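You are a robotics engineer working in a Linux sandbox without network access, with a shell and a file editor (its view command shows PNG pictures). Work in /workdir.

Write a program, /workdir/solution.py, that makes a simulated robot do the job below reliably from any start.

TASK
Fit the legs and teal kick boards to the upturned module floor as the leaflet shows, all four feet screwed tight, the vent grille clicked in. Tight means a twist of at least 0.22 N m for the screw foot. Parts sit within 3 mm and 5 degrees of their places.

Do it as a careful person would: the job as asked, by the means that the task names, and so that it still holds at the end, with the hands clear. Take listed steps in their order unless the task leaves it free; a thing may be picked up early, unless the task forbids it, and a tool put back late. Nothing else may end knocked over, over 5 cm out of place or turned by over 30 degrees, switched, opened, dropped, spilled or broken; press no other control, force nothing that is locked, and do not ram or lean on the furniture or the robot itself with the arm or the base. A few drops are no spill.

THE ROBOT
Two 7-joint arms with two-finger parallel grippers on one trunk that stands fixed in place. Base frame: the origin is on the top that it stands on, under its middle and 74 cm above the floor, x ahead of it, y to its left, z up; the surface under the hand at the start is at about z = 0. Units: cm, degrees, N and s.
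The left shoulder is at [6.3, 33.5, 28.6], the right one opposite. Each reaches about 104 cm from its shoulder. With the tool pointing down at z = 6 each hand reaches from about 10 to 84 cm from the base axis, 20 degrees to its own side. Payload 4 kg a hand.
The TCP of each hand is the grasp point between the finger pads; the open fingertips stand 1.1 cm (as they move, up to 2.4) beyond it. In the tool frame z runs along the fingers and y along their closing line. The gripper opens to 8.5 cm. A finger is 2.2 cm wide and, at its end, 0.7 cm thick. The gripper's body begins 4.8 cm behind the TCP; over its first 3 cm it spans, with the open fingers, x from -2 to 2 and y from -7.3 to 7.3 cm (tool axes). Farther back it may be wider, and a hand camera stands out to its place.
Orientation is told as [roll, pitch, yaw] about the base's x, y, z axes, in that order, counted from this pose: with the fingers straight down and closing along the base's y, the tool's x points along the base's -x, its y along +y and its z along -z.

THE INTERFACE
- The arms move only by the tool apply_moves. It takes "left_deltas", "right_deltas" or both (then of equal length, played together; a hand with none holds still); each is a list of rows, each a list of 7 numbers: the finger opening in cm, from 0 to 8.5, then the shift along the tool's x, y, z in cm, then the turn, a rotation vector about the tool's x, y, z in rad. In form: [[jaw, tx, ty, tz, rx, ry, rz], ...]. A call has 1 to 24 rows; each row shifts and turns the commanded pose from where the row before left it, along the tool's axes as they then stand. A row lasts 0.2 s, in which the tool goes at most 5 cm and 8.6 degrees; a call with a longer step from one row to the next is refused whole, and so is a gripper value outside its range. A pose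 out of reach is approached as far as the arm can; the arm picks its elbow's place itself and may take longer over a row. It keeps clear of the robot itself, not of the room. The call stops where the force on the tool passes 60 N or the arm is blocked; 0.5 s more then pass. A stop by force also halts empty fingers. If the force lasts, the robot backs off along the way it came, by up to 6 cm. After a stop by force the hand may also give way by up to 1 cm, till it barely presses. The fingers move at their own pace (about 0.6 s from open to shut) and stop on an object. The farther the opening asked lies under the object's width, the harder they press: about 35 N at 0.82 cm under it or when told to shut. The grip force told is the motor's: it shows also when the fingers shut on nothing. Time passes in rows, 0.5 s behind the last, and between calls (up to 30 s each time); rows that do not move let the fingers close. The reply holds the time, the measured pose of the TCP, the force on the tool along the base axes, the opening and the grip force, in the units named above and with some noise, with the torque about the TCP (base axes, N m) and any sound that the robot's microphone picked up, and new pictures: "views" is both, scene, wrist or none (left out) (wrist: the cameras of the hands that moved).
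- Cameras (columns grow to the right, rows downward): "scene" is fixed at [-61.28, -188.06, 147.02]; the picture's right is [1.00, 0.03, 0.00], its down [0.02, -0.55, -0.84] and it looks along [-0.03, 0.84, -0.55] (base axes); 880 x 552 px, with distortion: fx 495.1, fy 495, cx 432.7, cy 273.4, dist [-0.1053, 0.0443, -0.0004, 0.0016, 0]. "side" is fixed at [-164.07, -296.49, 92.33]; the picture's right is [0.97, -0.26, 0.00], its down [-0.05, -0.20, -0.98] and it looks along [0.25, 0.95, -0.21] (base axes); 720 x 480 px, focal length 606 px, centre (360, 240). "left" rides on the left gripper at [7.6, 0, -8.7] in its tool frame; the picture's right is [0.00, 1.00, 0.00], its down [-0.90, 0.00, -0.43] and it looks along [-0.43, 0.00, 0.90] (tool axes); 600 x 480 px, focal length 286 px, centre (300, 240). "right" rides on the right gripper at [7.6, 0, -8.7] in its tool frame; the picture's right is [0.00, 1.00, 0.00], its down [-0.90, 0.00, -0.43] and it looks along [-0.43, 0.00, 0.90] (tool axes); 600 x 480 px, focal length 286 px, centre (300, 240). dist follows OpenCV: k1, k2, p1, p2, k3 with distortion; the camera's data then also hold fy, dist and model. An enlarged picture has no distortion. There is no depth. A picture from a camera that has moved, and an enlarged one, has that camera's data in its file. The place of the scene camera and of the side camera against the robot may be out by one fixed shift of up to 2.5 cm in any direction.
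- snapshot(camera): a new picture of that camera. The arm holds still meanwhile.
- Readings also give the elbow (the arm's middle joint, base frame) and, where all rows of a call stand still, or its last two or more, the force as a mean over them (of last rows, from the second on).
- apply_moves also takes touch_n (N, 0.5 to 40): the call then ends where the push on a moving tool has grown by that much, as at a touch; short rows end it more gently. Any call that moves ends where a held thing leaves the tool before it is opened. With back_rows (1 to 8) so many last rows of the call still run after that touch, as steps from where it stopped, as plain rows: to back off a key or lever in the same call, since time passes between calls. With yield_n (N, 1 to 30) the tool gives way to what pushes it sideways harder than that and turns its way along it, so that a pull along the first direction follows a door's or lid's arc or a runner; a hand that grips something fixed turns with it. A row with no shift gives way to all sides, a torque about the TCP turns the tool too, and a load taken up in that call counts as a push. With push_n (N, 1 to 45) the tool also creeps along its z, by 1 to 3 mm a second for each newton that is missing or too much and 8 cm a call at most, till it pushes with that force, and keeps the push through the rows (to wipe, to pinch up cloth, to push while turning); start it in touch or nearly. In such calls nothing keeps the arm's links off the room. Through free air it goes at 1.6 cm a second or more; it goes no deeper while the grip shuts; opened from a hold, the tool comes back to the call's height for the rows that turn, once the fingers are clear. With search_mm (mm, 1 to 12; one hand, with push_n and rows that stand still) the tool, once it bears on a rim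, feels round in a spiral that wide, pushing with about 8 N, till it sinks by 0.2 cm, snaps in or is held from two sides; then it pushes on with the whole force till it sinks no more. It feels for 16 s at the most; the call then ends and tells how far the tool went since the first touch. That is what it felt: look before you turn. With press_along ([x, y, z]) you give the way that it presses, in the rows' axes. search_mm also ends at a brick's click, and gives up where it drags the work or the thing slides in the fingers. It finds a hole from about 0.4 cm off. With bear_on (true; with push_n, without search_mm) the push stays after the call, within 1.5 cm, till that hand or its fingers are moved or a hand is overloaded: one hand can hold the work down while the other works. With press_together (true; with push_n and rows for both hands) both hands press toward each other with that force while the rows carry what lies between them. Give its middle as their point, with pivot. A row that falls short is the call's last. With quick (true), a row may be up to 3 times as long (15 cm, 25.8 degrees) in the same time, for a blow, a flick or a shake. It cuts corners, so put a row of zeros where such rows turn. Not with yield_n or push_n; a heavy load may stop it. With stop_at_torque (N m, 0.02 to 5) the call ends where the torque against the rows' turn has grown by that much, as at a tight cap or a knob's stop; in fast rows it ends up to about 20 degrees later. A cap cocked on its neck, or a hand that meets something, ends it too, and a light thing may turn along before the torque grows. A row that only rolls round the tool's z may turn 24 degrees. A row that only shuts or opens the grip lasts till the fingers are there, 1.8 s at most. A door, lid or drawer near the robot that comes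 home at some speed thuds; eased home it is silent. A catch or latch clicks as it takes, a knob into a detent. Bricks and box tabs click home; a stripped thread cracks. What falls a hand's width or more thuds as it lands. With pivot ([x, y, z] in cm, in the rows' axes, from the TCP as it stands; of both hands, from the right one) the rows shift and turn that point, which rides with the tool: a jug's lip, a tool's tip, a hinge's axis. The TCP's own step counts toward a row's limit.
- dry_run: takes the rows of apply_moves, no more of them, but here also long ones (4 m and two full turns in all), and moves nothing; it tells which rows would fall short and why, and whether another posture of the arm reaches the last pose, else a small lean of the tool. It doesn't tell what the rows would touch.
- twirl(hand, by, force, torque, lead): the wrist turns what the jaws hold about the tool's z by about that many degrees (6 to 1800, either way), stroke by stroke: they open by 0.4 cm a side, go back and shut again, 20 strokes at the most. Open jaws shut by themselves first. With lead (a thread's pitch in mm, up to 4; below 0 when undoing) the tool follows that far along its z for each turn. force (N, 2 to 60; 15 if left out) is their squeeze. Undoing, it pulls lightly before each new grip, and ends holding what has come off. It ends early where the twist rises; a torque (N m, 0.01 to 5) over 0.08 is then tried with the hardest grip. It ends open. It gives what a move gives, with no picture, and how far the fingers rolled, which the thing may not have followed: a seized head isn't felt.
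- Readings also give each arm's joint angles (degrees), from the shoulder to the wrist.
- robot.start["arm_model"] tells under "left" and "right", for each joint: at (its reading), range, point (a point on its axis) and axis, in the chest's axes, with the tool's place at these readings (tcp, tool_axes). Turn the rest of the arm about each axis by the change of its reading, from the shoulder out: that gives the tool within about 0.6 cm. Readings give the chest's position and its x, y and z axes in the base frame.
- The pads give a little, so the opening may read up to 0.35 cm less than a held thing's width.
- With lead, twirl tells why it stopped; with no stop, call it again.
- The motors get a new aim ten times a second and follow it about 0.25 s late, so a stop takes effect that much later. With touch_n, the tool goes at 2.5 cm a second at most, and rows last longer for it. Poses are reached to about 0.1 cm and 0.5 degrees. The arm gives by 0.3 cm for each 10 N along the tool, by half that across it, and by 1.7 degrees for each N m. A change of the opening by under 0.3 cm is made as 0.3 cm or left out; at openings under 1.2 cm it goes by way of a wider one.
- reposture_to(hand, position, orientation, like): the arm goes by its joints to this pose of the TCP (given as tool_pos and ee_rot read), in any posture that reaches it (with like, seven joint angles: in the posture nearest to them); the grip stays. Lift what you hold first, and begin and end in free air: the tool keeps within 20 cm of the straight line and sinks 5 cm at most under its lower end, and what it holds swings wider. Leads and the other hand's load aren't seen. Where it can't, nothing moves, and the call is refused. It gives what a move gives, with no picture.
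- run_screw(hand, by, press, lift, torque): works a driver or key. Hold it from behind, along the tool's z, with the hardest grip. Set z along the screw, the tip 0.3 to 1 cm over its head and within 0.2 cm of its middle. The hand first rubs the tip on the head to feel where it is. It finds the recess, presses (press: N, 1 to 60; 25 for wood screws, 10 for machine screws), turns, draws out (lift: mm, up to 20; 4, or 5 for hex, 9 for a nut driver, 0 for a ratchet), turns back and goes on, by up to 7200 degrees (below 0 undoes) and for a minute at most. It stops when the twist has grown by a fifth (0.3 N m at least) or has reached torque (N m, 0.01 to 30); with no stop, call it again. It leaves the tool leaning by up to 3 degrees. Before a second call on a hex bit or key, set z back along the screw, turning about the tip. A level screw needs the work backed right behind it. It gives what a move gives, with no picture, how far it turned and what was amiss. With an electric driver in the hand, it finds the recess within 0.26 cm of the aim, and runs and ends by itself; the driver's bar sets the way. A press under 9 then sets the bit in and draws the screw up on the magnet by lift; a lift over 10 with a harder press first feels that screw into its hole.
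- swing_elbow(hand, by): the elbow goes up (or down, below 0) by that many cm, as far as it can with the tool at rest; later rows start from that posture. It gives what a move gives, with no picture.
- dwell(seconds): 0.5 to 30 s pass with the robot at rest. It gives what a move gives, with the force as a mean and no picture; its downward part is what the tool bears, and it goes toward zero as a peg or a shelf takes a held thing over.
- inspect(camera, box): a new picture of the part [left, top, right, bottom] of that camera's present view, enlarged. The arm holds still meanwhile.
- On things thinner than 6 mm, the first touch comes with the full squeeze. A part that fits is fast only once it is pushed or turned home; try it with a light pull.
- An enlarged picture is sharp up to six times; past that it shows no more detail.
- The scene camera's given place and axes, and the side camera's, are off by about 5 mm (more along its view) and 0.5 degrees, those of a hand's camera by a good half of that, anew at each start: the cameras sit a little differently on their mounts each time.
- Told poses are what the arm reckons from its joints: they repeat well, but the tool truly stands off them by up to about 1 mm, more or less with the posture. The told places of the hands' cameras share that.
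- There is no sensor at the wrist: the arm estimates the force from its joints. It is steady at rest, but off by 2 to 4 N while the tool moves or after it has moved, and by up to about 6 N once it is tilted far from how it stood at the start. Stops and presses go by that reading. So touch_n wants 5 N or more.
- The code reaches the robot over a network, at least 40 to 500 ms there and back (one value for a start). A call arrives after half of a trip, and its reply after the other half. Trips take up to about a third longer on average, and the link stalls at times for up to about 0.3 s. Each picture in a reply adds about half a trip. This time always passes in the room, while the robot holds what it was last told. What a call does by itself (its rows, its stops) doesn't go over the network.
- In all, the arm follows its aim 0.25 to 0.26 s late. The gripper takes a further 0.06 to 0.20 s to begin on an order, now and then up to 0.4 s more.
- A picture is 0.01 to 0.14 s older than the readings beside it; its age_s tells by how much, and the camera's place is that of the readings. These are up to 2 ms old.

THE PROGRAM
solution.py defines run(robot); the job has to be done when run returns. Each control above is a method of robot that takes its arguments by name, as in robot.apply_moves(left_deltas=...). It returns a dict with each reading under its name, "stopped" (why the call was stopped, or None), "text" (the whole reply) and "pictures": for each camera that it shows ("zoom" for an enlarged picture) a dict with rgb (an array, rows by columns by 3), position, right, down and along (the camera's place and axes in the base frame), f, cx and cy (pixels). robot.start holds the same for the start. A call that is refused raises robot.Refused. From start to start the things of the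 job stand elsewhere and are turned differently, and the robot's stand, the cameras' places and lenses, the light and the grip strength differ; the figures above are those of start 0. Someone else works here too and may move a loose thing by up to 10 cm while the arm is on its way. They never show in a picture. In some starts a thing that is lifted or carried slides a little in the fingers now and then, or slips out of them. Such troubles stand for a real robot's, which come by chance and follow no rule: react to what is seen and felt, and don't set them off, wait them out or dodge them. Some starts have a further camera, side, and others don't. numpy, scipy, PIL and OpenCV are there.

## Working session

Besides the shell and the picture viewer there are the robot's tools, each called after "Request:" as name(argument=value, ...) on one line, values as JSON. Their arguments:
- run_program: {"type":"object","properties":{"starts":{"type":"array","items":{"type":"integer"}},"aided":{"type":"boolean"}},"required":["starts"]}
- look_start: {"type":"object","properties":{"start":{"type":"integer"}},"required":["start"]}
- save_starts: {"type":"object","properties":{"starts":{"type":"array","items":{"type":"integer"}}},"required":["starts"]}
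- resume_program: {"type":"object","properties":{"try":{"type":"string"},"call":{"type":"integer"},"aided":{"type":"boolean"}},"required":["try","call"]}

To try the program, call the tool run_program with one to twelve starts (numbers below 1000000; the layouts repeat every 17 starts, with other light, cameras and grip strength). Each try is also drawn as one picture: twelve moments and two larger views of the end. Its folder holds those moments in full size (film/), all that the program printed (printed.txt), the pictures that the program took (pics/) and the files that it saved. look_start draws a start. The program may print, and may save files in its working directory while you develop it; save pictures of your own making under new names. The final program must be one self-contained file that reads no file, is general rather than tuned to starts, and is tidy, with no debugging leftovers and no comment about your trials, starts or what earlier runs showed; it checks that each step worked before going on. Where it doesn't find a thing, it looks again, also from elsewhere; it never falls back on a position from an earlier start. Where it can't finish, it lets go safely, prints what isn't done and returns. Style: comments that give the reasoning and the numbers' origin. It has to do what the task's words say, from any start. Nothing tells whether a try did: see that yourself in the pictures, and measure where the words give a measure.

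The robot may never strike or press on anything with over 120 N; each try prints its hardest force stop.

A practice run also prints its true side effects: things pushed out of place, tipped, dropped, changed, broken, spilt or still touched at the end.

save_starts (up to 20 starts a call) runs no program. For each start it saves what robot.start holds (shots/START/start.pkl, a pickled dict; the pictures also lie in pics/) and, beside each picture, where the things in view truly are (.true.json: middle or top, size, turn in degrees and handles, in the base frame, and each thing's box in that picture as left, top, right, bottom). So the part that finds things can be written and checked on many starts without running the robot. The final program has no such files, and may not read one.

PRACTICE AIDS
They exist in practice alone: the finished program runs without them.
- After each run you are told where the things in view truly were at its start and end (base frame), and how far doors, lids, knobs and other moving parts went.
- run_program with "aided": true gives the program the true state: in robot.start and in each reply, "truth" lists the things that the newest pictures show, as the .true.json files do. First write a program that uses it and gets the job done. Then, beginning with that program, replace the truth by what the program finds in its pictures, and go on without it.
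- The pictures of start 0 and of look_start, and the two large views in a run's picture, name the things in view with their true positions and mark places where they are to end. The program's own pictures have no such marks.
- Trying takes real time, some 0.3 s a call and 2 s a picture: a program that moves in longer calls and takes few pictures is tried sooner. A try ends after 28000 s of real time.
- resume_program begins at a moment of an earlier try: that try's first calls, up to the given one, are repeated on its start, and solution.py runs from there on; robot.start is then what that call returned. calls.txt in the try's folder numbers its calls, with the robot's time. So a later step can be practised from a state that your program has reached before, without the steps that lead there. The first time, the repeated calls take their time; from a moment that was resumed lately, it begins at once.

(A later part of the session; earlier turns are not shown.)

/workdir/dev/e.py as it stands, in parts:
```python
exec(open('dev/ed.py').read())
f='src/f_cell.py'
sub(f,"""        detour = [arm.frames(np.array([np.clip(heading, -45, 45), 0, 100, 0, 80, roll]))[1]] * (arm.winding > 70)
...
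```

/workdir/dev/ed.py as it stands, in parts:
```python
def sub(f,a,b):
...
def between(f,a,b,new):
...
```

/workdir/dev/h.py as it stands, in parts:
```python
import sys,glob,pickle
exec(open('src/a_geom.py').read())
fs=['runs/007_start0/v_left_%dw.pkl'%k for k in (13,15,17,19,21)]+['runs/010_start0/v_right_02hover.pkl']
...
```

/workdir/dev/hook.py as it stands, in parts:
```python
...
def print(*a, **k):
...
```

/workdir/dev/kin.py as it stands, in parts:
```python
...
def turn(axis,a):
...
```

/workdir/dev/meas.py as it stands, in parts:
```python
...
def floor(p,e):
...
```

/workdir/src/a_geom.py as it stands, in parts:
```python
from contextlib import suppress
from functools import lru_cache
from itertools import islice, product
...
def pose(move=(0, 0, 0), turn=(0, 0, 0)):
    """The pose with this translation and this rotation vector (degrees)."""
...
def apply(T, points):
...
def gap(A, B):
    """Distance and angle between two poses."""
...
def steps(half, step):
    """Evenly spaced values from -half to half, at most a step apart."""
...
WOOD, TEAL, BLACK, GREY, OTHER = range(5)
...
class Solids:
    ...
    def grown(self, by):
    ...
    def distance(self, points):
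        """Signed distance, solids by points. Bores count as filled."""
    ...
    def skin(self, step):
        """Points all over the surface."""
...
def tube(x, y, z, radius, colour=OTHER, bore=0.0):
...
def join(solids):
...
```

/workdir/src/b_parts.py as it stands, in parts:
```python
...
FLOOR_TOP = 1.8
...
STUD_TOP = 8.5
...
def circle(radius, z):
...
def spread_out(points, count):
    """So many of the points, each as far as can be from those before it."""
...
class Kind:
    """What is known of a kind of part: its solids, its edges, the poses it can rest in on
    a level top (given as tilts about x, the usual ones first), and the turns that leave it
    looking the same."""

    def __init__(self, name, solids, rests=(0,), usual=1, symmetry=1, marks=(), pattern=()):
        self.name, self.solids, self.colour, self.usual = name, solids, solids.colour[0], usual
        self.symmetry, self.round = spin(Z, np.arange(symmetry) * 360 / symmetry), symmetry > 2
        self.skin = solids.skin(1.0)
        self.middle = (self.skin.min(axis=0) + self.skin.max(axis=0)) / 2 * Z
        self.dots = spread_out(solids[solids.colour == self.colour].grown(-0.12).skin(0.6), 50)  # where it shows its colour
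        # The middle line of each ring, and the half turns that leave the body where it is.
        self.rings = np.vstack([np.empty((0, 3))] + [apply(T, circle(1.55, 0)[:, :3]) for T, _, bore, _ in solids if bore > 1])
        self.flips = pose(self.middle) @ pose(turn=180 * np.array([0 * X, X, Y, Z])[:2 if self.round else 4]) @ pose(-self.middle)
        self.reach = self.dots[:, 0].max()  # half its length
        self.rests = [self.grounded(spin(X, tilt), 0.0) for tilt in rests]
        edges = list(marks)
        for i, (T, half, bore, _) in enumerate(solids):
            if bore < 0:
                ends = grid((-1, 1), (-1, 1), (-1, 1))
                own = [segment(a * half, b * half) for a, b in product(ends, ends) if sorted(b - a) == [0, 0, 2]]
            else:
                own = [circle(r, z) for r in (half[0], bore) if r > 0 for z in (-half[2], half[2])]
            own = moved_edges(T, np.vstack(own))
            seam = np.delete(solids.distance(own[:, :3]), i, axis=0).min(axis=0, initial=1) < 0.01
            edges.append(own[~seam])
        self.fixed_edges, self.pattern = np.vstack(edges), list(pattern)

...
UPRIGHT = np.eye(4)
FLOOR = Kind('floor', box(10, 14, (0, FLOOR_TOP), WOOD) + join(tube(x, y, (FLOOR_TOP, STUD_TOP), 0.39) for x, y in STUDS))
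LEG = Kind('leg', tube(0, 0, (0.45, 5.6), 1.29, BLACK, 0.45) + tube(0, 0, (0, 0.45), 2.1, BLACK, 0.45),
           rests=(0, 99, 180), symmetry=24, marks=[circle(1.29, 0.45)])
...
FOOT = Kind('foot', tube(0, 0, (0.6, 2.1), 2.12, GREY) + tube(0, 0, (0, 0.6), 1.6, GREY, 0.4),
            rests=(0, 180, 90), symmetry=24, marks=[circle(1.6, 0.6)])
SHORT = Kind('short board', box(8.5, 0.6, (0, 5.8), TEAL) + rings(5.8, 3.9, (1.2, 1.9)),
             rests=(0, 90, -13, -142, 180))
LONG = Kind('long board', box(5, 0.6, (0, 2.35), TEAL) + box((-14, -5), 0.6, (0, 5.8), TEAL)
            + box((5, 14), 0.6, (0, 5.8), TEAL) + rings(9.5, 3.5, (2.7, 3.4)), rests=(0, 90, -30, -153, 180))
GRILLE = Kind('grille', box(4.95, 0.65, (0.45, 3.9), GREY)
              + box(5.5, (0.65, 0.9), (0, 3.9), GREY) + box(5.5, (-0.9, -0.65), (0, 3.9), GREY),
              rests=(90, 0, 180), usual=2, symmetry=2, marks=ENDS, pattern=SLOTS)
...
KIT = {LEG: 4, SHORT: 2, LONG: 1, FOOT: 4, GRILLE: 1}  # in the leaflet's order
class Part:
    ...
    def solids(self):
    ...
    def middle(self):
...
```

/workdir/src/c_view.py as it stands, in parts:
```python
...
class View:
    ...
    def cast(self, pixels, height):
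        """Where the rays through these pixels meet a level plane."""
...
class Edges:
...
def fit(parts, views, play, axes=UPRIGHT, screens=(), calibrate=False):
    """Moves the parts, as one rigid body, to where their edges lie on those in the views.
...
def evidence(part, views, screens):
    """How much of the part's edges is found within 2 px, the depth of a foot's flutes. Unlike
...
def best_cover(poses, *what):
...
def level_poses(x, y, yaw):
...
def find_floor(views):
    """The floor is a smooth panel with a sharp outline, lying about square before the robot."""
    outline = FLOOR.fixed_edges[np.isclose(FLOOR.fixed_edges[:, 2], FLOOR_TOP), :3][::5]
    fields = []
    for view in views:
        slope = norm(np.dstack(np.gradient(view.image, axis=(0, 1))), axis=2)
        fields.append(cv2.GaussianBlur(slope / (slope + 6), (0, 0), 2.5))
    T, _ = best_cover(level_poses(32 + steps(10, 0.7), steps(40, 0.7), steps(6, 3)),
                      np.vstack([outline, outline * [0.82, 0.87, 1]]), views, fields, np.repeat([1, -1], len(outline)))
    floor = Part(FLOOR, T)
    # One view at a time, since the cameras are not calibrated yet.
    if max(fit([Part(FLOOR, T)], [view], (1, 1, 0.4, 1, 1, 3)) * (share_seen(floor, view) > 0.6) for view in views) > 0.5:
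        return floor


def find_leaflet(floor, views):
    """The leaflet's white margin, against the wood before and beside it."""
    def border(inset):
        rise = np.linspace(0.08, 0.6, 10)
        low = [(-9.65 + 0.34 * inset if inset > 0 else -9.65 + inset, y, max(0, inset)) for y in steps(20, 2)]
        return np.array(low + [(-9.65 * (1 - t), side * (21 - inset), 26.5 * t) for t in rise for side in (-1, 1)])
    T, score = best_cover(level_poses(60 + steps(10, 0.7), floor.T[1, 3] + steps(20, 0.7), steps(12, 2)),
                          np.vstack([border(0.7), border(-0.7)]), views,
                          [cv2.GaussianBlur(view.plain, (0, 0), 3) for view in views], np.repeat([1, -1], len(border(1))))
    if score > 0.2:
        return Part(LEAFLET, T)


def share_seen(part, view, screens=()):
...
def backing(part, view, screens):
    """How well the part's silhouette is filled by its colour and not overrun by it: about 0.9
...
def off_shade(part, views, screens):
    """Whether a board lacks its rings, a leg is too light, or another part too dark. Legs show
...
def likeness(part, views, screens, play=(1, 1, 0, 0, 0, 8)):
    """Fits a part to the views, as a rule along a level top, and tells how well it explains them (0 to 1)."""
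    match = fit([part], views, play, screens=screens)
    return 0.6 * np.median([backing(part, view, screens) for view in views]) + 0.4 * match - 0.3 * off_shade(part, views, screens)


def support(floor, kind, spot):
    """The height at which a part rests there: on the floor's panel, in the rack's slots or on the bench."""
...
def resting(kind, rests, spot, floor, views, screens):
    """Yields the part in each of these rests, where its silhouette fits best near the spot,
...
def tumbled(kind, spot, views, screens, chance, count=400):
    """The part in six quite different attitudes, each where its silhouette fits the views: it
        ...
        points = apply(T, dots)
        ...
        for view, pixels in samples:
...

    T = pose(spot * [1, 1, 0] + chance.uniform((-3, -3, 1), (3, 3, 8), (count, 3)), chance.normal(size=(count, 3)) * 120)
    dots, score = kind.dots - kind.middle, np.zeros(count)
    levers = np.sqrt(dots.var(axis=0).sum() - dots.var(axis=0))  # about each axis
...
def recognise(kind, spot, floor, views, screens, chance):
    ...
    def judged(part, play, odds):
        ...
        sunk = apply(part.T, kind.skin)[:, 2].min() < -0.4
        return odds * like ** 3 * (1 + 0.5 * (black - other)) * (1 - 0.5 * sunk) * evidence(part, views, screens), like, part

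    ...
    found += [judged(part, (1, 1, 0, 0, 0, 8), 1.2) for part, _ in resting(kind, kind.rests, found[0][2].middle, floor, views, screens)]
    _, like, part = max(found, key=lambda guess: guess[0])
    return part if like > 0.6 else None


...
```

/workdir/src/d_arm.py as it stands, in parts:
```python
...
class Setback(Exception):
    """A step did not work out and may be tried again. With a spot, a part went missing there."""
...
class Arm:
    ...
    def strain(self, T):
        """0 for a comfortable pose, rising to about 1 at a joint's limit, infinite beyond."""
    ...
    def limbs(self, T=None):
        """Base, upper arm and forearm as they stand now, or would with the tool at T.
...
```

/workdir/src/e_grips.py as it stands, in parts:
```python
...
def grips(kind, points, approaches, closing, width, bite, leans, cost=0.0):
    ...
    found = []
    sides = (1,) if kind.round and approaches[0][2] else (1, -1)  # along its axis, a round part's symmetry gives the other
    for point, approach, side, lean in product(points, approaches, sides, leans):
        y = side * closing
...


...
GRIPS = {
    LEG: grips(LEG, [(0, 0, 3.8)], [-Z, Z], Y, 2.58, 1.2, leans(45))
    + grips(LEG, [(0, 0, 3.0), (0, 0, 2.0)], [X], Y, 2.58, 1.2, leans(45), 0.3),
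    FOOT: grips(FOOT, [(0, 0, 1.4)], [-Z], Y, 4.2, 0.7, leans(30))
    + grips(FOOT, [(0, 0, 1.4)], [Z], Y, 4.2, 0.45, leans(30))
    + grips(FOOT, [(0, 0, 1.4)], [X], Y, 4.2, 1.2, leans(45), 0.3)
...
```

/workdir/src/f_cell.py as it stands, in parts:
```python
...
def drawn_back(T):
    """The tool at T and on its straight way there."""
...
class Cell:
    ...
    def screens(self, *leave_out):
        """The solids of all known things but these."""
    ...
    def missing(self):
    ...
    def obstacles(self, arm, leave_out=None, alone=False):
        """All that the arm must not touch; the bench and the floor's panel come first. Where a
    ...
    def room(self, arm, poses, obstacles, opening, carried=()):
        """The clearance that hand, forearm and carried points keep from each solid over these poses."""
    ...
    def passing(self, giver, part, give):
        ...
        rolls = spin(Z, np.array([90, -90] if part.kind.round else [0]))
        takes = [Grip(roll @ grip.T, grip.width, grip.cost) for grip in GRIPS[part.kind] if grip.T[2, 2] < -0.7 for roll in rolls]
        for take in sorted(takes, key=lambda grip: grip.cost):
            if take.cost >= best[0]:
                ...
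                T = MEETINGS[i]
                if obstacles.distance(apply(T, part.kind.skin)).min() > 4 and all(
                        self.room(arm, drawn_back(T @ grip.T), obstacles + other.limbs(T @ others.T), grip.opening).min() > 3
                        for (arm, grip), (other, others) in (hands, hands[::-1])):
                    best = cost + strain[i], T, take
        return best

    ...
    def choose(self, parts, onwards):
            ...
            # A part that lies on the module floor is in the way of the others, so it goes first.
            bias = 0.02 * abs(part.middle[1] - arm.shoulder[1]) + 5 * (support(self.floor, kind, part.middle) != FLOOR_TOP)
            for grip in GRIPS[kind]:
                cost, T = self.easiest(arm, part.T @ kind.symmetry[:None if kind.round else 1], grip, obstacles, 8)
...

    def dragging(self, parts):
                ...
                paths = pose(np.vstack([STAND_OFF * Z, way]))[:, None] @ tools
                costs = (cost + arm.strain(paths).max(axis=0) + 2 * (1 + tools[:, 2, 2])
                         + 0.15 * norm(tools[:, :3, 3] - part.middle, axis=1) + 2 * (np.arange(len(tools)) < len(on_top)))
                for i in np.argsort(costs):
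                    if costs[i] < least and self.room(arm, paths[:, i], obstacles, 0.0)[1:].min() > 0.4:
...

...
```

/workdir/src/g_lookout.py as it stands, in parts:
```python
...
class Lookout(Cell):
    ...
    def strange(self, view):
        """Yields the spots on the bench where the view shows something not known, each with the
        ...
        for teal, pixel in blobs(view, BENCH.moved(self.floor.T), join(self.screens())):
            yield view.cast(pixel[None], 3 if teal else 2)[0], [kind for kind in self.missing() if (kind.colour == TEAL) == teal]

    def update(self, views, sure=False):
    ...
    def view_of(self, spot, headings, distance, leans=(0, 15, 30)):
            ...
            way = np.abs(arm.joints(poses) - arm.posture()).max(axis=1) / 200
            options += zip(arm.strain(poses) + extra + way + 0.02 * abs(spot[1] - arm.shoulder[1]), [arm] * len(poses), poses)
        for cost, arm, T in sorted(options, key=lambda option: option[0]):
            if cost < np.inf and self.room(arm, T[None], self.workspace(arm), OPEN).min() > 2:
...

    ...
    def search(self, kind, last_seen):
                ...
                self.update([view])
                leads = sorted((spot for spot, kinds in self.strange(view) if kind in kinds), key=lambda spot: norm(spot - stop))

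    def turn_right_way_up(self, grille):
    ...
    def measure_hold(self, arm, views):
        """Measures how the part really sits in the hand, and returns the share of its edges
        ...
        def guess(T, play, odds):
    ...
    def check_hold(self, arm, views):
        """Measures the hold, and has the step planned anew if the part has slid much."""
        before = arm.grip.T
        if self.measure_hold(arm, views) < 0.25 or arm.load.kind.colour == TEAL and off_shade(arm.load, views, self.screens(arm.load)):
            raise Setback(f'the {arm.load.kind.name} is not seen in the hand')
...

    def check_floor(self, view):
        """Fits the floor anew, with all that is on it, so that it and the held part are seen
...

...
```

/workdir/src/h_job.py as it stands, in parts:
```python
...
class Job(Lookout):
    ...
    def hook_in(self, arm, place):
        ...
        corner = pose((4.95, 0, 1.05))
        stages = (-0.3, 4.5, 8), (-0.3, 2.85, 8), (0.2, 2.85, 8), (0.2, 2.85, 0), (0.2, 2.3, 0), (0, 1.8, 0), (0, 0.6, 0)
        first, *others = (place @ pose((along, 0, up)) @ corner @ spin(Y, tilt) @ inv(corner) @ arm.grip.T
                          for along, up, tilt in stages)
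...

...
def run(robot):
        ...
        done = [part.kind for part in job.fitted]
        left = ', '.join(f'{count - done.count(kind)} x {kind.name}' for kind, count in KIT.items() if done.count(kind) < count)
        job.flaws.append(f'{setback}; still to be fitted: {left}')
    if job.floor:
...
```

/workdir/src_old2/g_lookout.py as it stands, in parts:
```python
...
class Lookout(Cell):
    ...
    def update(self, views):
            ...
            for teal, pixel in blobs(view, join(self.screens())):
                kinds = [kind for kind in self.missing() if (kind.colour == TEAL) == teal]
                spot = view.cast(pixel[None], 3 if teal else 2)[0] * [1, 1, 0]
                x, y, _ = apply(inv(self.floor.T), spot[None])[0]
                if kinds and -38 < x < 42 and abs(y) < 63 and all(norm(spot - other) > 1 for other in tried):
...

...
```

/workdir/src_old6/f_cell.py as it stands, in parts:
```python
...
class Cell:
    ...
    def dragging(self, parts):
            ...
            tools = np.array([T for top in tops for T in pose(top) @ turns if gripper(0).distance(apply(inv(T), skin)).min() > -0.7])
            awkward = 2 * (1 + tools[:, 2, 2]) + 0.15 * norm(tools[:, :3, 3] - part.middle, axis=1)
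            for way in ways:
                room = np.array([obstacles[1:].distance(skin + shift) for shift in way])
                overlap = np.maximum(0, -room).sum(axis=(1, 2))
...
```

```bash
cd /workdir && cp -r src src_old7 && python - <<'P'
exec(open('dev/ed.py').read())
f='src/a_geom.py'
sub(f,'from contextlib import suppress\n','''"""Fits legs, kick boards, screw feet and vent grille to the upturned module floor, in that order.

All is found with the two hand cameras, which are first calibrated on the floor panel. Each part
has a small solid model. Its edges are fitted to the pictures where it lies, in the hand, over its
place and once it is fitted; the same solids keep the hands clear of everything else.

A part is taken in a grip that can fit it, or else is passed to the other hand or set down and taken
anew. It is lowered by touch. Feet are turned till the twist stops them, and the grille is pressed till
its catch is heard. A step that fails raises Setback; the part is then looked for and the step planned again.
"""

from contextlib import suppress
''')
f='src/b_parts.py'
between(f,'        self.dots = spread_out','        self.reach =','''        # Where it shows its colour, the middle line of each ring, and the half turns that leave its body in place.
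        self.dots = spread_out(solids[solids.colour == self.colour].grown(-0.12).skin(0.6), 50)
        self.rings = apply(solids.T[solids.bore > 1], circle(1.55, 0)[:, :3]).reshape(-1, 3)
        half_turns = pose(turn=180 * np.array([0 * X, X, Y, Z])[:2 if self.round else 4])
        self.flips = pose(self.middle) @ half_turns @ pose(-self.middle)
''')
sub(f,'''WOOD) + join(tube(x, y, (FLOOR_TOP, STUD_TOP)''','''WOOD)
             + join(tube(x, y, (FLOOR_TOP, STUD_TOP)''')
sub(f,'''    a level top (given as tilts about x, the usual ones first), and the turns that leave it
    looking the same."""''','''    a level top (given as tilts about x, the usual ones first), and the turns that leave it
    looking the same. Marks and pattern are edges that the solids don't give."""''')
f='src/c_view.py'
sub(f,'''    if max(fit([Part(FLOOR, T)], [view], (1, 1, 0.4, 1, 1, 3)) * (share_seen(floor, view) > 0.6) for view in views) > 0.5:
''','''    if any(share_seen(floor, view) > 0.6 and fit([Part(FLOOR, T)], [view], (1, 1, 0.4, 1, 1, 3)) > 0.5
           for view in views):
''')
sub(f,'''    T, score = best_cover(level_poses(60 + steps(10, 0.7), floor.T[1, 3] + steps(20, 0.7), steps(12, 2)),
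                          np.vstack([border(0.7), border(-0.7)]), views,
                          [cv2.GaussianBlur(view.plain, (0, 0), 3) for view in views], np.repeat([1, -1], len(border(1))))
''','''
    fields = [cv2.GaussianBlur(view.plain, (0, 0), 3) for view in views]
    T, score = best_cover(level_poses(60 + steps(10, 0.7), floor.T[1, 3] + steps(20, 0.7), steps(12, 2)),
                          np.vstack([border(0.7), border(-0.7)]), views, fields, np.repeat([1, -1], len(border(1))))
''')
sub(f,'''    return 0.6 * np.median([backing(part, view, screens) for view in views]) + 0.4 * match - 0.3 * off_shade(part, views, screens)
''','''    backed = np.median([backing(part, view, screens) for view in views])
    return 0.6 * backed + 0.4 * match - 0.3 * off_shade(part, views, screens)
''')
sub(f,'''(count, 3)), chance.normal(size=(count, 3)) * 120)''','''(count, 3)),
             chance.normal(size=(count, 3)) * 120)''')
between(f,'''        return odds * like ** 3''','''    _, like, part = max(found''','''        odds *= (1 + 0.5 * (black - other)) * (1 - 0.5 * sunk)
        return odds * like ** 3 * evidence(part, views, screens), like, part

    anyhow, level = (0.7, 0.7, 0.7, 12, 12, 12), (1, 1, 0, 0, 0, 8)
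    found = [judged(part, anyhow, 1) for part in tumbled(kind, spot, views, screens, chance)]
    best = [part for _, _, part in sorted(found, key=lambda guess: -guess[0])[:3]]
    # A silhouette leaves open which end is which, and which face.
    found += [judged(Part(kind, part.T @ flip), anyhow, 1) for part in best for flip in kind.flips[1:]]
    found += [judged(part, level, 1.2) for part, _ in resting(kind, kind.rests, best[0].middle, floor, views, screens)]
''')
sub('src/e_grips.py','''    sides = (1,) if kind.round and approaches[0][2] else (1, -1)  # along its axis, a round part's symmetry gives the other
''','''    # Along a round part's axis, its symmetry gives the hand's half turn.
    sides = (1,) if kind.round and approaches[0][2] else (1, -1)
''')
f='src/f_cell.py'
sub(f,'''grip.cost) for grip in GRIPS[part.kind] if grip.T''','''grip.cost)
                 for grip in GRIPS[part.kind] if grip.T''')
sub(f,'''                if obstacles.distance(apply(T, part.kind.skin)).min() > 4 and all(
                        self.room(arm, drawn_back(T @ grip.T), obstacles + other.limbs(T @ others.T), grip.opening).min() > 3
                        for (arm, grip), (other, others) in (hands, hands[::-1])):
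''','''                rooms = (self.room(arm, drawn_back(T @ grip.T), obstacles + other.limbs(T @ others.T), grip.opening)
                         for (arm, grip), (other, others) in (hands, hands[::-1]))
                if obstacles.distance(apply(T, part.kind.skin)).min() > 4 and all(r.min() > 3 for r in rooms):
''')
sub(f,'''            bias = 0.02 * abs(part.middle[1] - arm.shoulder[1]) + 5 * (support(self.floor, kind, part.middle) != FLOOR_TOP)
''','''            bias = 5 * (support(self.floor, kind, part.middle) != FLOOR_TOP)
            bias += 0.02 * abs(part.middle[1] - arm.shoulder[1])
''')
sub(f,'''                costs = (cost + arm.strain(paths).max(axis=0) + 2 * (1 + tools[:, 2, 2])
                         + 0.15 * norm(tools[:, :3, 3] - part.middle, axis=1) + 2 * (np.arange(len(tools)) < len(on_top)))
''','''                awkward = 2 * (1 + tools[:, 2, 2]) + 0.15 * norm(tools[:, :3, 3] - part.middle, axis=1)
                costs = cost + awkward + arm.strain(paths).max(axis=0) + 2 * (np.arange(len(tools)) < len(on_top))
''')
f='src/g_lookout.py'
sub(f,'''            yield view.cast(pixel[None], 3 if teal else 2)[0], [kind for kind in self.missing() if (kind.colour == TEAL) == teal]
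''','''            kinds = [kind for kind in self.missing() if (kind.colour == TEAL) == teal]
            yield view.cast(pixel[None], 3 if teal else 2)[0], kinds
''')
sub(f,'''            options += zip(arm.strain(poses) + extra + way + 0.02 * abs(spot[1] - arm.shoulder[1]), [arm] * len(poses), poses)
''','''            costs = arm.strain(poses) + extra + way + 0.02 * abs(spot[1] - arm.shoulder[1])
            options += [(cost, arm, T) for cost, T in zip(costs, poses)]
''')
sub(f,'''                leads = sorted((spot for spot, kinds in self.strange(view) if kind in kinds), key=lambda spot: norm(spot - stop))
''','''                leads = [spot for spot, kinds in self.strange(view) if kind in kinds]
                leads.sort(key=lambda spot: norm(spot - stop))
''')
between(f,'''        before = arm.grip.T
''','''    def check_floor''','''        part, before = arm.load, arm.grip.T
        match = self.measure_hold(arm, views)
        if match < 0.25 or part.kind.colour == TEAL and off_shade(part, views, self.screens(part)):
            raise Setback(f'the {part.kind.name} is not seen in the hand')
        if (np.array(gap(before, arm.grip.T)) > (0.7, 8)).any():
            raise Setback(f'the {part.kind.name} has slid in the fingers')

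''')
f='src/h_job.py'
sub(f,'''        stages = (-0.3, 4.5, 8), (-0.3, 2.85, 8), (0.2, 2.85, 8), (0.2, 2.85, 0), (0.2, 2.3, 0), (0, 1.8, 0), (0, 0.6, 0)
''','''        stages = ((-0.3, 4.5, 8), (-0.3, 2.85, 8), (0.2, 2.85, 8),
                  (0.2, 2.85, 0), (0.2, 2.3, 0), (0, 1.8, 0), (0, 0.6, 0))
''')
sub(f,'''x {kind.name}' for kind, count in KIT.items() if done''','''x {kind.name}'
                         for kind, count in KIT.items() if done''')
P
awk 'length>120{print FILENAME":"FNR": "$0}' src/*.py; python dev/build.py; python dev/mem.py 043_start323 | tail -9; python - <<'P'
import glob,numpy as np
def load(d):
    g={};exec(''.join(open(f).read() for f in sorted(glob.glob('/workdir/%s/*.py'%d))),g);return g
a,b=load('src'),load('src_old7')
for k in 'LEG FOOT SHORT LONG GRILLE FLOOR'.split():
    print(k,all(np.allclose(getattr(a[k],n),getattr(b[k],n)) and getattr(a[k],n).shape==getattr(b[k],n).shape for n in ('rings','dots','flips','fixed_edges')))
P
```

```text
1996 lines
0.8837924501843477
cal peak 313 MB now 269 cpu 6.3
leaflet peak 313 MB now 302 cpu 10.1
update peak 318 MB now 293 cpu 31.1
[] [62.41 -8.55  0.  ] [32.47 -5.1  -0.  ]
choose peak 318 MB now 293 cpu 35.5
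recognise peak 318 MB now 285 cpu 58.0
passing peak 318 MB now 285 cpu 58.5
drag peak 318 MB now 285 cpu 60.4
LEG True
FOOT True
SHORT True
LONG True
GRILLE True
FLOOR True
```

```bash
cd /workdir && python dev/build.py drop=0.35 seed=9 wrong=0.5
```

```text
1996 lines
```

Request:
run_program(starts=[340,342,344,346,348,350,352,354])

```text
start 340: the program ran to its end; ended at 1859 s after 573 calls; force stops 0; side effects: none; picture: runs/047_start340/film.png
truly, at the start (base frame, cm): plinth leg middle [14.7, -36.0, 2.8], turned 165.0 degrees; plinth leg middle [14.7, -45.3, 2.8], turned -38.0 degrees; plinth leg middle [57.4, -43.3, 2.8], turned -99.0 degrees; plinth leg middle [32.2, -26.2, 2.8], turned -107.0 degrees; short kick board middle [34.5, 18.0, 3.4], turned 0.0 degrees; short kick board middle [34.5, 27.0, 3.4], turned 0.0 degrees; long kick board middle [35.5, 35.8, 3.4], turned 0.0 degrees; screw foot middle [35.3, -37.6, 1.1], turned 139.0 degrees; screw foot middle [23.7, -40.9, 1.1], turned -39.0 degrees; screw foot middle [47.3, -10.5, 1.1], turned -102.0 degrees; vent grille middle [44.4, -33.1, 0.9], turned 115.0 degrees; module floor middle [32.5, -5.0, 4.3], turned -90.0 degrees; plinth leaflet middle [61.9, -8.2, 13.3], turned -90.0 degrees
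truly, at the end (base frame, cm): plinth leg middle [38.3, 4.5, 4.6], turned -75.0 degrees; plinth leg middle [26.6, -14.5, 4.6], turned 66.0 degrees; plinth leg middle [38.3, -14.5, 4.6], turned 9.0 degrees; plinth leg middle [26.6, 4.5, 4.6], turned -40.0 degrees; short kick board middle [32.5, 5.9, 4.7], turned 180.0 degrees; short kick board middle [32.5, -15.8, 4.7], turned 0.0 degrees; long kick board middle [25.5, -5.0, 4.7], turned -90.0 degrees; screw foot middle [26.7, -14.5, 8.4], turned -155.0 degrees; screw foot middle [38.3, -14.5, 8.4], turned 178.0 degrees; screw foot middle [26.7, 4.5, 8.4], turned 48.0 degrees; screw foot middle [38.3, 4.5, 8.4], turned 127.0 degrees; vent grille middle [23.2, -5.0, 5.7], turned 90.0 degrees
[573] Done: legs, kick boards, feet and grille are fitted.

start 342: the program ran to its end; ended at 1917 s after 577 calls; force stops 0; side effects: none; picture: runs/047_start342/film.png
truly, at the start (base frame, cm): plinth leg middle [53.1, -17.7, 2.8], turned 1.0 degrees; plinth leg middle [26.8, 2.4, 2.8], turned 179.0 degrees; plinth leg middle [29.5, -15.1, 2.8], turned 139.0 degrees; plinth leg middle [41.7, 1.7, 2.8], turned -142.0 degrees; short kick board middle [34.5, 48.0, 3.4], turned 0.0 degrees; short kick board middle [34.5, 57.0, 3.4], turned 0.0 degrees; long kick board middle [35.5, 65.8, 3.4], turned 0.0 degrees; screw foot middle [47.7, 23.7, 1.1], turned 133.0 degrees; screw foot middle [10.4, -8.8, 1.1], turned -176.0 degrees; screw foot middle [49.0, 2.0, 1.1], turned -78.0 degrees; vent grille middle [47.9, -9.3, 0.9], turned 8.0 degrees; plinth leaflet middle [62.4, 21.0, 13.3], turned -90.0 degrees; module floor middle [32.5, 25.0, 4.3], turned -90.0 degrees
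truly, at the end (base frame, cm): plinth leg middle [26.6, 15.5, 4.6], turned -39.0 degrees; plinth leg middle [38.3, 15.5, 4.6], turned -150.0 degrees; plinth leg middle [38.3, 34.5, 4.6], turned -128.0 degrees; short kick board middle [32.5, 14.1, 4.7], turned 0.0 degrees; short kick board middle [32.6, 35.9, 4.7], turned -180.0 degrees; long kick board middle [25.5, 25.1, 4.7], turned -90.0 degrees; screw foot middle [38.3, 34.5, 8.4], turned -170.0 degrees; screw foot middle [26.7, 15.5, 8.4], turned 42.0 degrees; screw foot middle [26.7, 34.5, 8.4], turned -58.0 degrees; screw foot middle [38.3, 15.5, 8.4], turned 120.0 degrees; vent grille middle [23.2, 25.1, 5.7], turned -90.0 degrees
[577] Done: legs, kick boards, feet and grille are fitted.

start 344: the program ran to its end; ended at 1710 s after 496 calls; force stops 0; side effects: none; picture: runs/047_start344/film.png
truly, at the start (base frame, cm): plinth leg middle [21.1, -49.5, 2.8], turned 56.0 degrees; plinth leg middle [26.5, -32.9, 2.8], turned 109.0 degrees; plinth leg middle [19.4, -41.2, 2.8], turned -47.0 degrees; plinth leg middle [36.4, -24.1, 2.8], turned -100.0 degrees; short kick board middle [34.5, 18.0, 3.4], turned 0.0 degrees; short kick board middle [34.5, 27.0, 3.4], turned 0.0 degrees; long kick board middle [42.9, 42.1, 2.9], turned -22.0 degrees; screw foot middle [44.3, -27.6, 1.1], turned 166.0 degrees; screw foot middle [37.5, -35.0, 1.1], turned 38.0 degrees; screw foot middle [46.5, -8.0, 1.1], turned -10.0 degrees; vent grille middle [33.0, -46.8, 0.9], turned 140.0 degrees; plinth leaflet middle [62.7, -12.4, 13.3], turned -90.0 degrees; module floor middle [32.5, -5.0, 4.3], turned -90.0 degrees
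truly, at the end (base frame, cm): plinth leg middle [38.2, 4.6, 4.6], turned 83.0 degrees; plinth leg middle [38.3, -14.4, 4.6], turned 140.0 degrees; plinth leg middle [26.6, -14.5, 4.6], turned 27.0 degrees; plinth leg middle [26.6, 4.5, 4.6], turned 113.0 degrees; short kick board middle [32.3, 6.0, 4.7], turned -180.0 degrees; short kick board middle [32.4, -15.8, 4.7], turned 0.0 degrees; long kick board middle [25.4, -5.1, 4.7], turned -90.0 degrees; screw foot middle [38.2, 4.6, 8.4], turned 29.0 degrees; screw foot middle [26.6, 4.5, 8.4], turned -38.0 degrees; screw foot middle [38.3, -14.4, 8.4], turned 43.0 degrees; screw foot middle [26.7, -14.5, 8.4], turned -91.0 degrees; vent grille middle [23.1, -5.1, 5.7], turned 90.0 degrees
[496] Done: legs, kick boards, feet and grille are fitted.

start 346: the program ran to its end; ended at 1653 s after 464 calls; force stops 0; side effects: none; picture: runs/047_start346/film.png
truly, at the start (base frame, cm): plinth leg middle [46.2, -18.7, 2.8], turned 171.0 degrees; plinth leg middle [30.7, -28.2, 2.8], turned 101.0 degrees; plinth leg middle [17.2, -14.2, 2.8], turned 45.0 degrees; plinth leg middle [37.6, -45.7, 2.8], turned 59.0 degrees; short kick board middle [34.5, 18.0, 3.4], turned 0.0 degrees; short kick board middle [47.3, 31.5, 2.9], turned -23.0 degrees; long kick board middle [34.5, 45.8, 2.9], turned -6.0 degrees; screw foot middle [43.8, -34.7, 1.1], turned -124.0 degrees; screw foot middle [25.4, -43.3, 1.1], turned 107.0 degrees; screw foot middle [23.3, -31.1, 1.1], turned 81.0 degrees; screw foot middle [15.9, -24.4, 1.1], turned -35.0 degrees; vent grille middle [40.6, -25.7, 0.9], turned 25.0 degrees; plinth leaflet middle [60.7, 0.1, 13.3], turned -88.0 degrees; module floor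 middle [32.5, -5.0, 4.3], turned -90.0 degrees
truly, at the end (base frame, cm): plinth leg middle [46.9, -19.0, 2.8], turned 173.0 degrees; plinth leg middle [38.3, -14.4, 4.6], turned 116.0 degrees; plinth leg middle [26.8, 4.5, 4.6], turned 43.0 degrees; plinth leg middle [44.9, -17.5, 2.1], turned 161.0 degrees; short kick board middle [34.5, 18.0, 3.4], turned 0.0 degrees; short kick board middle [47.3, 31.5, 2.9], turned -23.0 degrees; long kick board middle [34.5, 45.8, 2.9], turned -6.0 degrees; screw foot middle [43.8, -34.7, 1.1], turned -124.0 degrees; screw foot middle [25.4, -43.3, 1.1], turned 107.0 degrees; screw foot middle [23.3, -31.1, 1.1], turned 81.0 degrees; screw foot middle [15.9, -24.4, 1.1], turned -35.0 degrees; vent grille middle [40.6, -25.7, 0.9], turned 25.0 degrees
[464] Not done: a leg could not be fitted; still to be fitted: 2 x leg, 2 x short board, 1 x lon

start 348: the program ran to its end; ended at 1707 s after 453 calls; force stops 0; side effects: none; picture: runs/047_start348/film.png
truly, at the start (base frame, cm): plinth leg middle [31.0, -31.6, 2.8], turned -22.0 degrees; plinth leg middle [26.1, -45.6, 2.8], turned 52.0 degrees; plinth leg middle [18.3, -43.7, 2.8], turned -69.0 degrees; plinth leg middle [36.9, -45.7, 2.8], turned -147.0 degrees; short kick board middle [34.5, 13.0, 3.4], turned 0.0 degrees; short kick board middle [34.5, 22.0, 3.4], turned 0.0 degrees; long kick board middle [41.9, 31.8, 2.9], turned 175.0 degrees; screw foot middle [23.4, -56.7, 1.1], turned 170.0 degrees; screw foot middle [42.5, -30.3, 1.1], turned -161.0 degrees; screw foot middle [53.1, -38.0, 1.1], turned 29.0 degrees; screw foot middle [43.6, -40.1, 1.1], turned 1.0 degrees; vent grille middle [17.5, -35.1, 0.9], turned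 1.0 degrees; plinth leaflet middle [60.2, -9.6, 13.3], turned -90.0 degrees; module floor middle [32.5, -10.0, 4.3], turned -90.0 degrees
truly, at the end (base frame, cm): plinth leg middle [26.6, -19.6, 4.6], turned 9.0 degrees; plinth leg middle [26.6, -0.6, 4.6], turned 144.0 degrees; plinth leg middle [38.3, -19.5, 4.6], turned 22.0 degrees; plinth leg middle [38.2, -0.6, 4.6], turned -87.0 degrees; short kick board middle [32.4, 0.8, 4.7], turned 180.0 degrees; short kick board middle [32.4, -21.0, 4.7], turned 0.0 degrees; long kick board middle [25.5, -10.1, 4.7], turned -90.0 degrees; screw foot middle [26.7, -0.5, 8.4], turned -168.0 degrees; screw foot middle [38.3, -0.5, 8.4], turned -177.0 degrees; screw foot middle [26.7, -19.5, 8.4], turned 49.0 degrees; screw foot middle [38.3, -19.5, 8.4], turned 47.0 degrees; vent grille middle [23.2, -10.2, 5.7], turned -90.0 degrees
[453] Done: legs, kick boards, feet and grille are fitted.

start 350: the program ran to its end; ended at 1848 s after 569 calls; force stops 0; side effects: none; picture: runs/047_start350/film.png
truly, at the start (base frame, cm): plinth leg middle [45.9, -43.7, 2.8], turned 134.0 degrees; plinth leg middle [2.8, -20.5, 2.8], turned 77.0 degrees; plinth leg middle [46.6, -27.8, 2.8], turned 151.0 degrees; plinth leg middle [21.6, -42.3, 2.8], turned -60.0 degrees; short kick board middle [34.5, 18.0, 3.4], turned 0.0 degrees; short kick board middle [34.5, 27.0, 3.4], turned 0.0 degrees; long kick board middle [35.5, 35.8, 3.4], turned 0.0 degrees; screw foot middle [46.7, 2.2, 1.1], turned -97.0 degrees; screw foot middle [47.2, -16.4, 1.1], turned -60.0 degrees; screw foot middle [25.9, -29.5, 1.1], turned 57.0 degrees; screw foot middle [37.6, -54.6, 1.1], turned -95.0 degrees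; vent grille middle [38.5, -35.2, 0.9], turned 80.0 degrees; plinth leaflet middle [62.4, -9.0, 13.3], turned -90.0 degrees; module floor middle [32.5, -5.0, 4.3], turned -90.0 degrees
truly, at the end (base frame, cm): plinth leg middle [38.2, -14.4, 4.6], turned 180.0 degrees; plinth leg middle [26.7, 4.6, 4.6], turned 50.0 degrees; plinth leg middle [38.3, 4.5, 4.6], turned -8.0 degrees; plinth leg middle [26.7, -14.4, 4.6], turned 37.0 degrees; short kick board middle [32.5, 5.9, 4.7], turned 180.0 degrees; short kick board middle [32.4, -15.8, 4.7], turned 0.0 degrees; long kick board middle [25.5, -4.8, 4.7], turned -90.0 degrees; screw foot middle [38.2, -14.5, 8.4], turned -156.0 degrees; screw foot middle [38.3, 4.5, 8.4], turned 176.0 degrees; screw foot middle [26.6, -14.5, 8.4], turned 97.0 degrees; screw foot middle [26.7, 4.5, 8.4], turned -29.0 degrees; vent grille middle [23.2, -4.8, 5.7], turned 90.0 degrees
[569] Done: legs, kick boards, feet and grille are fitted.

start 352: the program ran to its end; ended at 2101 s after 642 calls; force stops 0; side effects: none; picture: runs/047_start352/film.png
truly, at the start (base frame, cm): plinth leg middle [20.3, -26.4, 2.8], turned -76.0 degrees; plinth leg middle [15.7, -35.5, 2.8], turned 9.0 degrees; plinth leg middle [60.7, -33.0, 2.8], turned 97.0 degrees; plinth leg middle [33.1, -56.9, 2.8], turned 7.0 degrees; short kick board middle [34.5, 18.0, 3.4], turned 0.0 degrees; short kick board middle [34.5, 27.0, 3.4], turned 0.0 degrees; long kick board middle [22.6, 45.2, 2.9], turned -12.0 degrees; screw foot middle [33.3, -33.1, 1.1], turned 158.0 degrees; screw foot middle [23.9, -39.4, 1.1], turned -22.0 degrees; screw foot middle [41.1, -28.0, 1.1], turned 60.0 degrees; screw foot middle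 [25.8, -47.5, 1.1], turned -44.0 degrees; vent grille middle [45.6, -43.0, 0.9], turned -16.0 degrees; module floor middle [32.5, -5.0, 4.3], turned -90.0 degrees; plinth leaflet middle [58.0, -3.6, 13.3], turned -95.0 degrees
truly, at the end (base frame, cm): plinth leg middle [26.7, 4.5, 4.6], turned -127.0 degrees; plinth leg middle [26.6, -14.5, 4.6], turned 38.0 degrees; plinth leg middle [38.3, 4.5, 4.6], turned -158.0 degrees; plinth leg middle [38.2, -14.5, 4.6], turned 83.0 degrees; short kick board middle [32.5, 5.7, 4.4], turned 180.0 degrees; short kick board middle [32.3, -15.9, 4.7], turned 0.0 degrees; long kick board middle [25.5, -4.9, 4.7], turned -91.0 degrees; screw foot middle [38.2, -14.4, 8.4], turned 179.0 degrees; screw foot middle [26.6, 4.6, 8.4], turned 44.0 degrees; screw foot middle [38.2, 4.6, 8.4], turned 156.0 degrees; screw foot middle [26.6, -14.4, 8.4], turned 35.0 degrees; vent grille middle [23.2, -4.8, 5.7], turned 90.0 degrees
[642] Done: legs, kick boards, feet and grille are fitted.

start 354: the program ran to its end; ended at 458 s after 175 calls; force stops 0; side effects: none; picture: runs/047_start354/film.png
truly, at the start (base frame, cm): plinth leg middle [36.8, -27.5, 2.8], turned -82.0 degrees; plinth leg middle [39.9, -36.1, 2.8], turned 152.0 degrees; plinth leg middle [15.9, -27.2, 2.8], turned -13.0 degrees; plinth leg middle [8.0, -13.1, 2.8], turned -99.0 degrees; short kick board middle [34.5, 18.0, 3.4], turned 0.0 degrees; short kick board middle [34.5, 27.0, 3.4], turned 0.0 degrees; long kick board middle [35.5, 35.8, 3.4], turned 0.0 degrees; screw foot middle [28.7, -39.9, 1.1], turned -117.0 degrees; screw foot middle [44.6, -23.7, 1.1], turned 133.0 degrees; screw foot middle [18.7, -41.2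, 1.1], turned -79.0 degrees; screw foot middle [28.3, -29.8, 1.1], turned -105.0 degrees; vent grille middle [33.7, -52.7, 0.9], turned -156.0 degrees; plinth leaflet middle [62.4, -9.0, 13.3], turned -90.0 degrees; module floor middle [32.5, -5.0, 4.3], turned -90.0 degrees
truly, at the end (base frame, cm): plinth leg middle [26.8, 4.5, 4.6], turned -39.0 degrees; plinth leg middle [26.8, -14.4, 4.6], turned -83.0 degrees; plinth leg middle [38.4, -14.4, 4.6], turned -12.0 degrees; plinth leg middle [-4.6, -13.7, 1.5], turned 135.0 degrees; short kick board middle [34.5, 18.0, 3.4], turned 0.0 degrees; short kick board middle [34.5, 27.0, 3.4], turned 0.0 degrees; long kick board middle [35.5, 35.8, 3.4], turned 0.0 degrees; screw foot middle [28.7, -39.9, 1.1], turned -117.0 degrees; screw foot middle [44.7, -23.7, 1.1], turned 133.0 degrees; screw foot middle [18.7, -41.2, 1.1], turned -79.0 degrees; screw foot middle [28.3, -29.8, 1.1], turned -105.0 degrees; vent grille middle [33.7, -52.7, 0.9], turned -156.0 degrees
[175] Not done: a leg could not be fitted; still to be fitted: 1 x leg, 2 x short board, 1 x lon
```

```bash
cd /workdir; dev/sum.sh 047 | cut -c1-260
```

```text
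== 047_start340
36 leg: pick ins DROP [slipped out of fingers] R@57 pick ins
81 leg: pick ins DROP [slipped out of fingers] R@100 pick ins
222 long: pick ins DROP [slipped out of fingers] R@242 pick ins
265 foot: pick ins DROP [slipped out of fingers] R@287 pick ins
354 foot: pick*2 set pick ins
401 foot: pick*2 set pick ins
451 grille: [WRONGWAY] pick pas ins [did not click in] pick pas ins
== 047_start342
38 leg: pick ins DROP [slipped out of fingers] R@63 pick ins
84 leg: pick ins DROP [slipped out of fingers] R@104 pick ins
223 long: pick ins DROP [slipped out of fingers] R@244 pick pas ins
285 foot: pick ins DROP [slipped out of fingers] R@304 pick ins
408 foot: pick*2 set pick ins
458 grille: [WRONGWAY] pick pas ins [did not click in] pick pas ins
== 047_start344
33 leg: pick ins DROP [slipped out of fingers] R@53 pick ins
76 leg: pick ins DROP [slipped out of fingers] R@95 pick ins
217 long: pick ins DROP [slipped out of fingers] R@236 pick ins
257 foot: pick ins DROP [slipped out of fingers] R@279 pick ins
414 grille: [WRONGWAY] pick pas [slipped out of fingers] R@437 pick pas ins
== 047_start346
38 leg: pick ins DROP [slipped out of fingers] R@64 pick ins
86 leg: pick ins DROP [slipped out of fingers] R@105 R@114 pick ins
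137 leg: [no hand can get at leg] R@144 R@152 [no hand can get at leg] R@159 R@166 [no hand can get at leg] R@173 R@180 [no hand can get at leg] R@187 R@194 [no hand can get at leg] R@201 R@208 [no hand can get at leg] R@216 R@223 [no hand can get at leg] R@23
== 047_start348
82 leg: pick [is not where it was] R@92 pick ins
281 foot: pick ins DROP [slipped out of fingers] R@301 pick ins
366 grille: pick pas DROP [slipped out of fingers] R@392 pick pas ins
== 047_start350
36 leg: pick ins DROP [slipped out of fingers] R@56 pick ins
79 leg: pick ins DROP [slipped out of fingers] R@98 pick ins
144 leg: pick pas ins
228 long: pick ins DROP [slipped out of fingers] R@248 pick ins
270 foot: pick ins DROP [slipped out of fingers] R@294 pick ins
400 foot: pick [is not where it was] R@413 pick ins
450 grille: [WRONGWAY] pick pas ins [did not click in] pick pas ins
== 047_start352
34 leg: pick ins DROP [slipped out of fingers] R@55 pick ins
83 leg: pick ins DROP [slipped out of fingers] R@102 pick ins
125 leg: pick pas ins
163 leg: [no hand can get at leg] R@180 pick pas ins
271 long: pick ins DROP [slipped out of fingers] R@291 pick pas ins
331 foot: pick ins DROP [slipped out of fingers] R@352 pick pas ins
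430 foot: pick*2 set pick ins
480 foot: pick*2 set pick ins
530 grille: [WRONGWAY] pick pas ins [did not click in] pick pas ins
== 047_start354
35 leg: pick ins DROP [slipped out of fingers] R@55 pick ins
78 leg: pick ins DROP [slipped out of fingers] R@92 pick ins
142 leg: [no hand can get at leg] R@151 pick [no free way for left h] pick [no free way for left h] pick [no free way for left h] pick [no free way for left h] pick [no free way for left h] pick [no free way for left h] pick [no free way for left h] pick [no f
```

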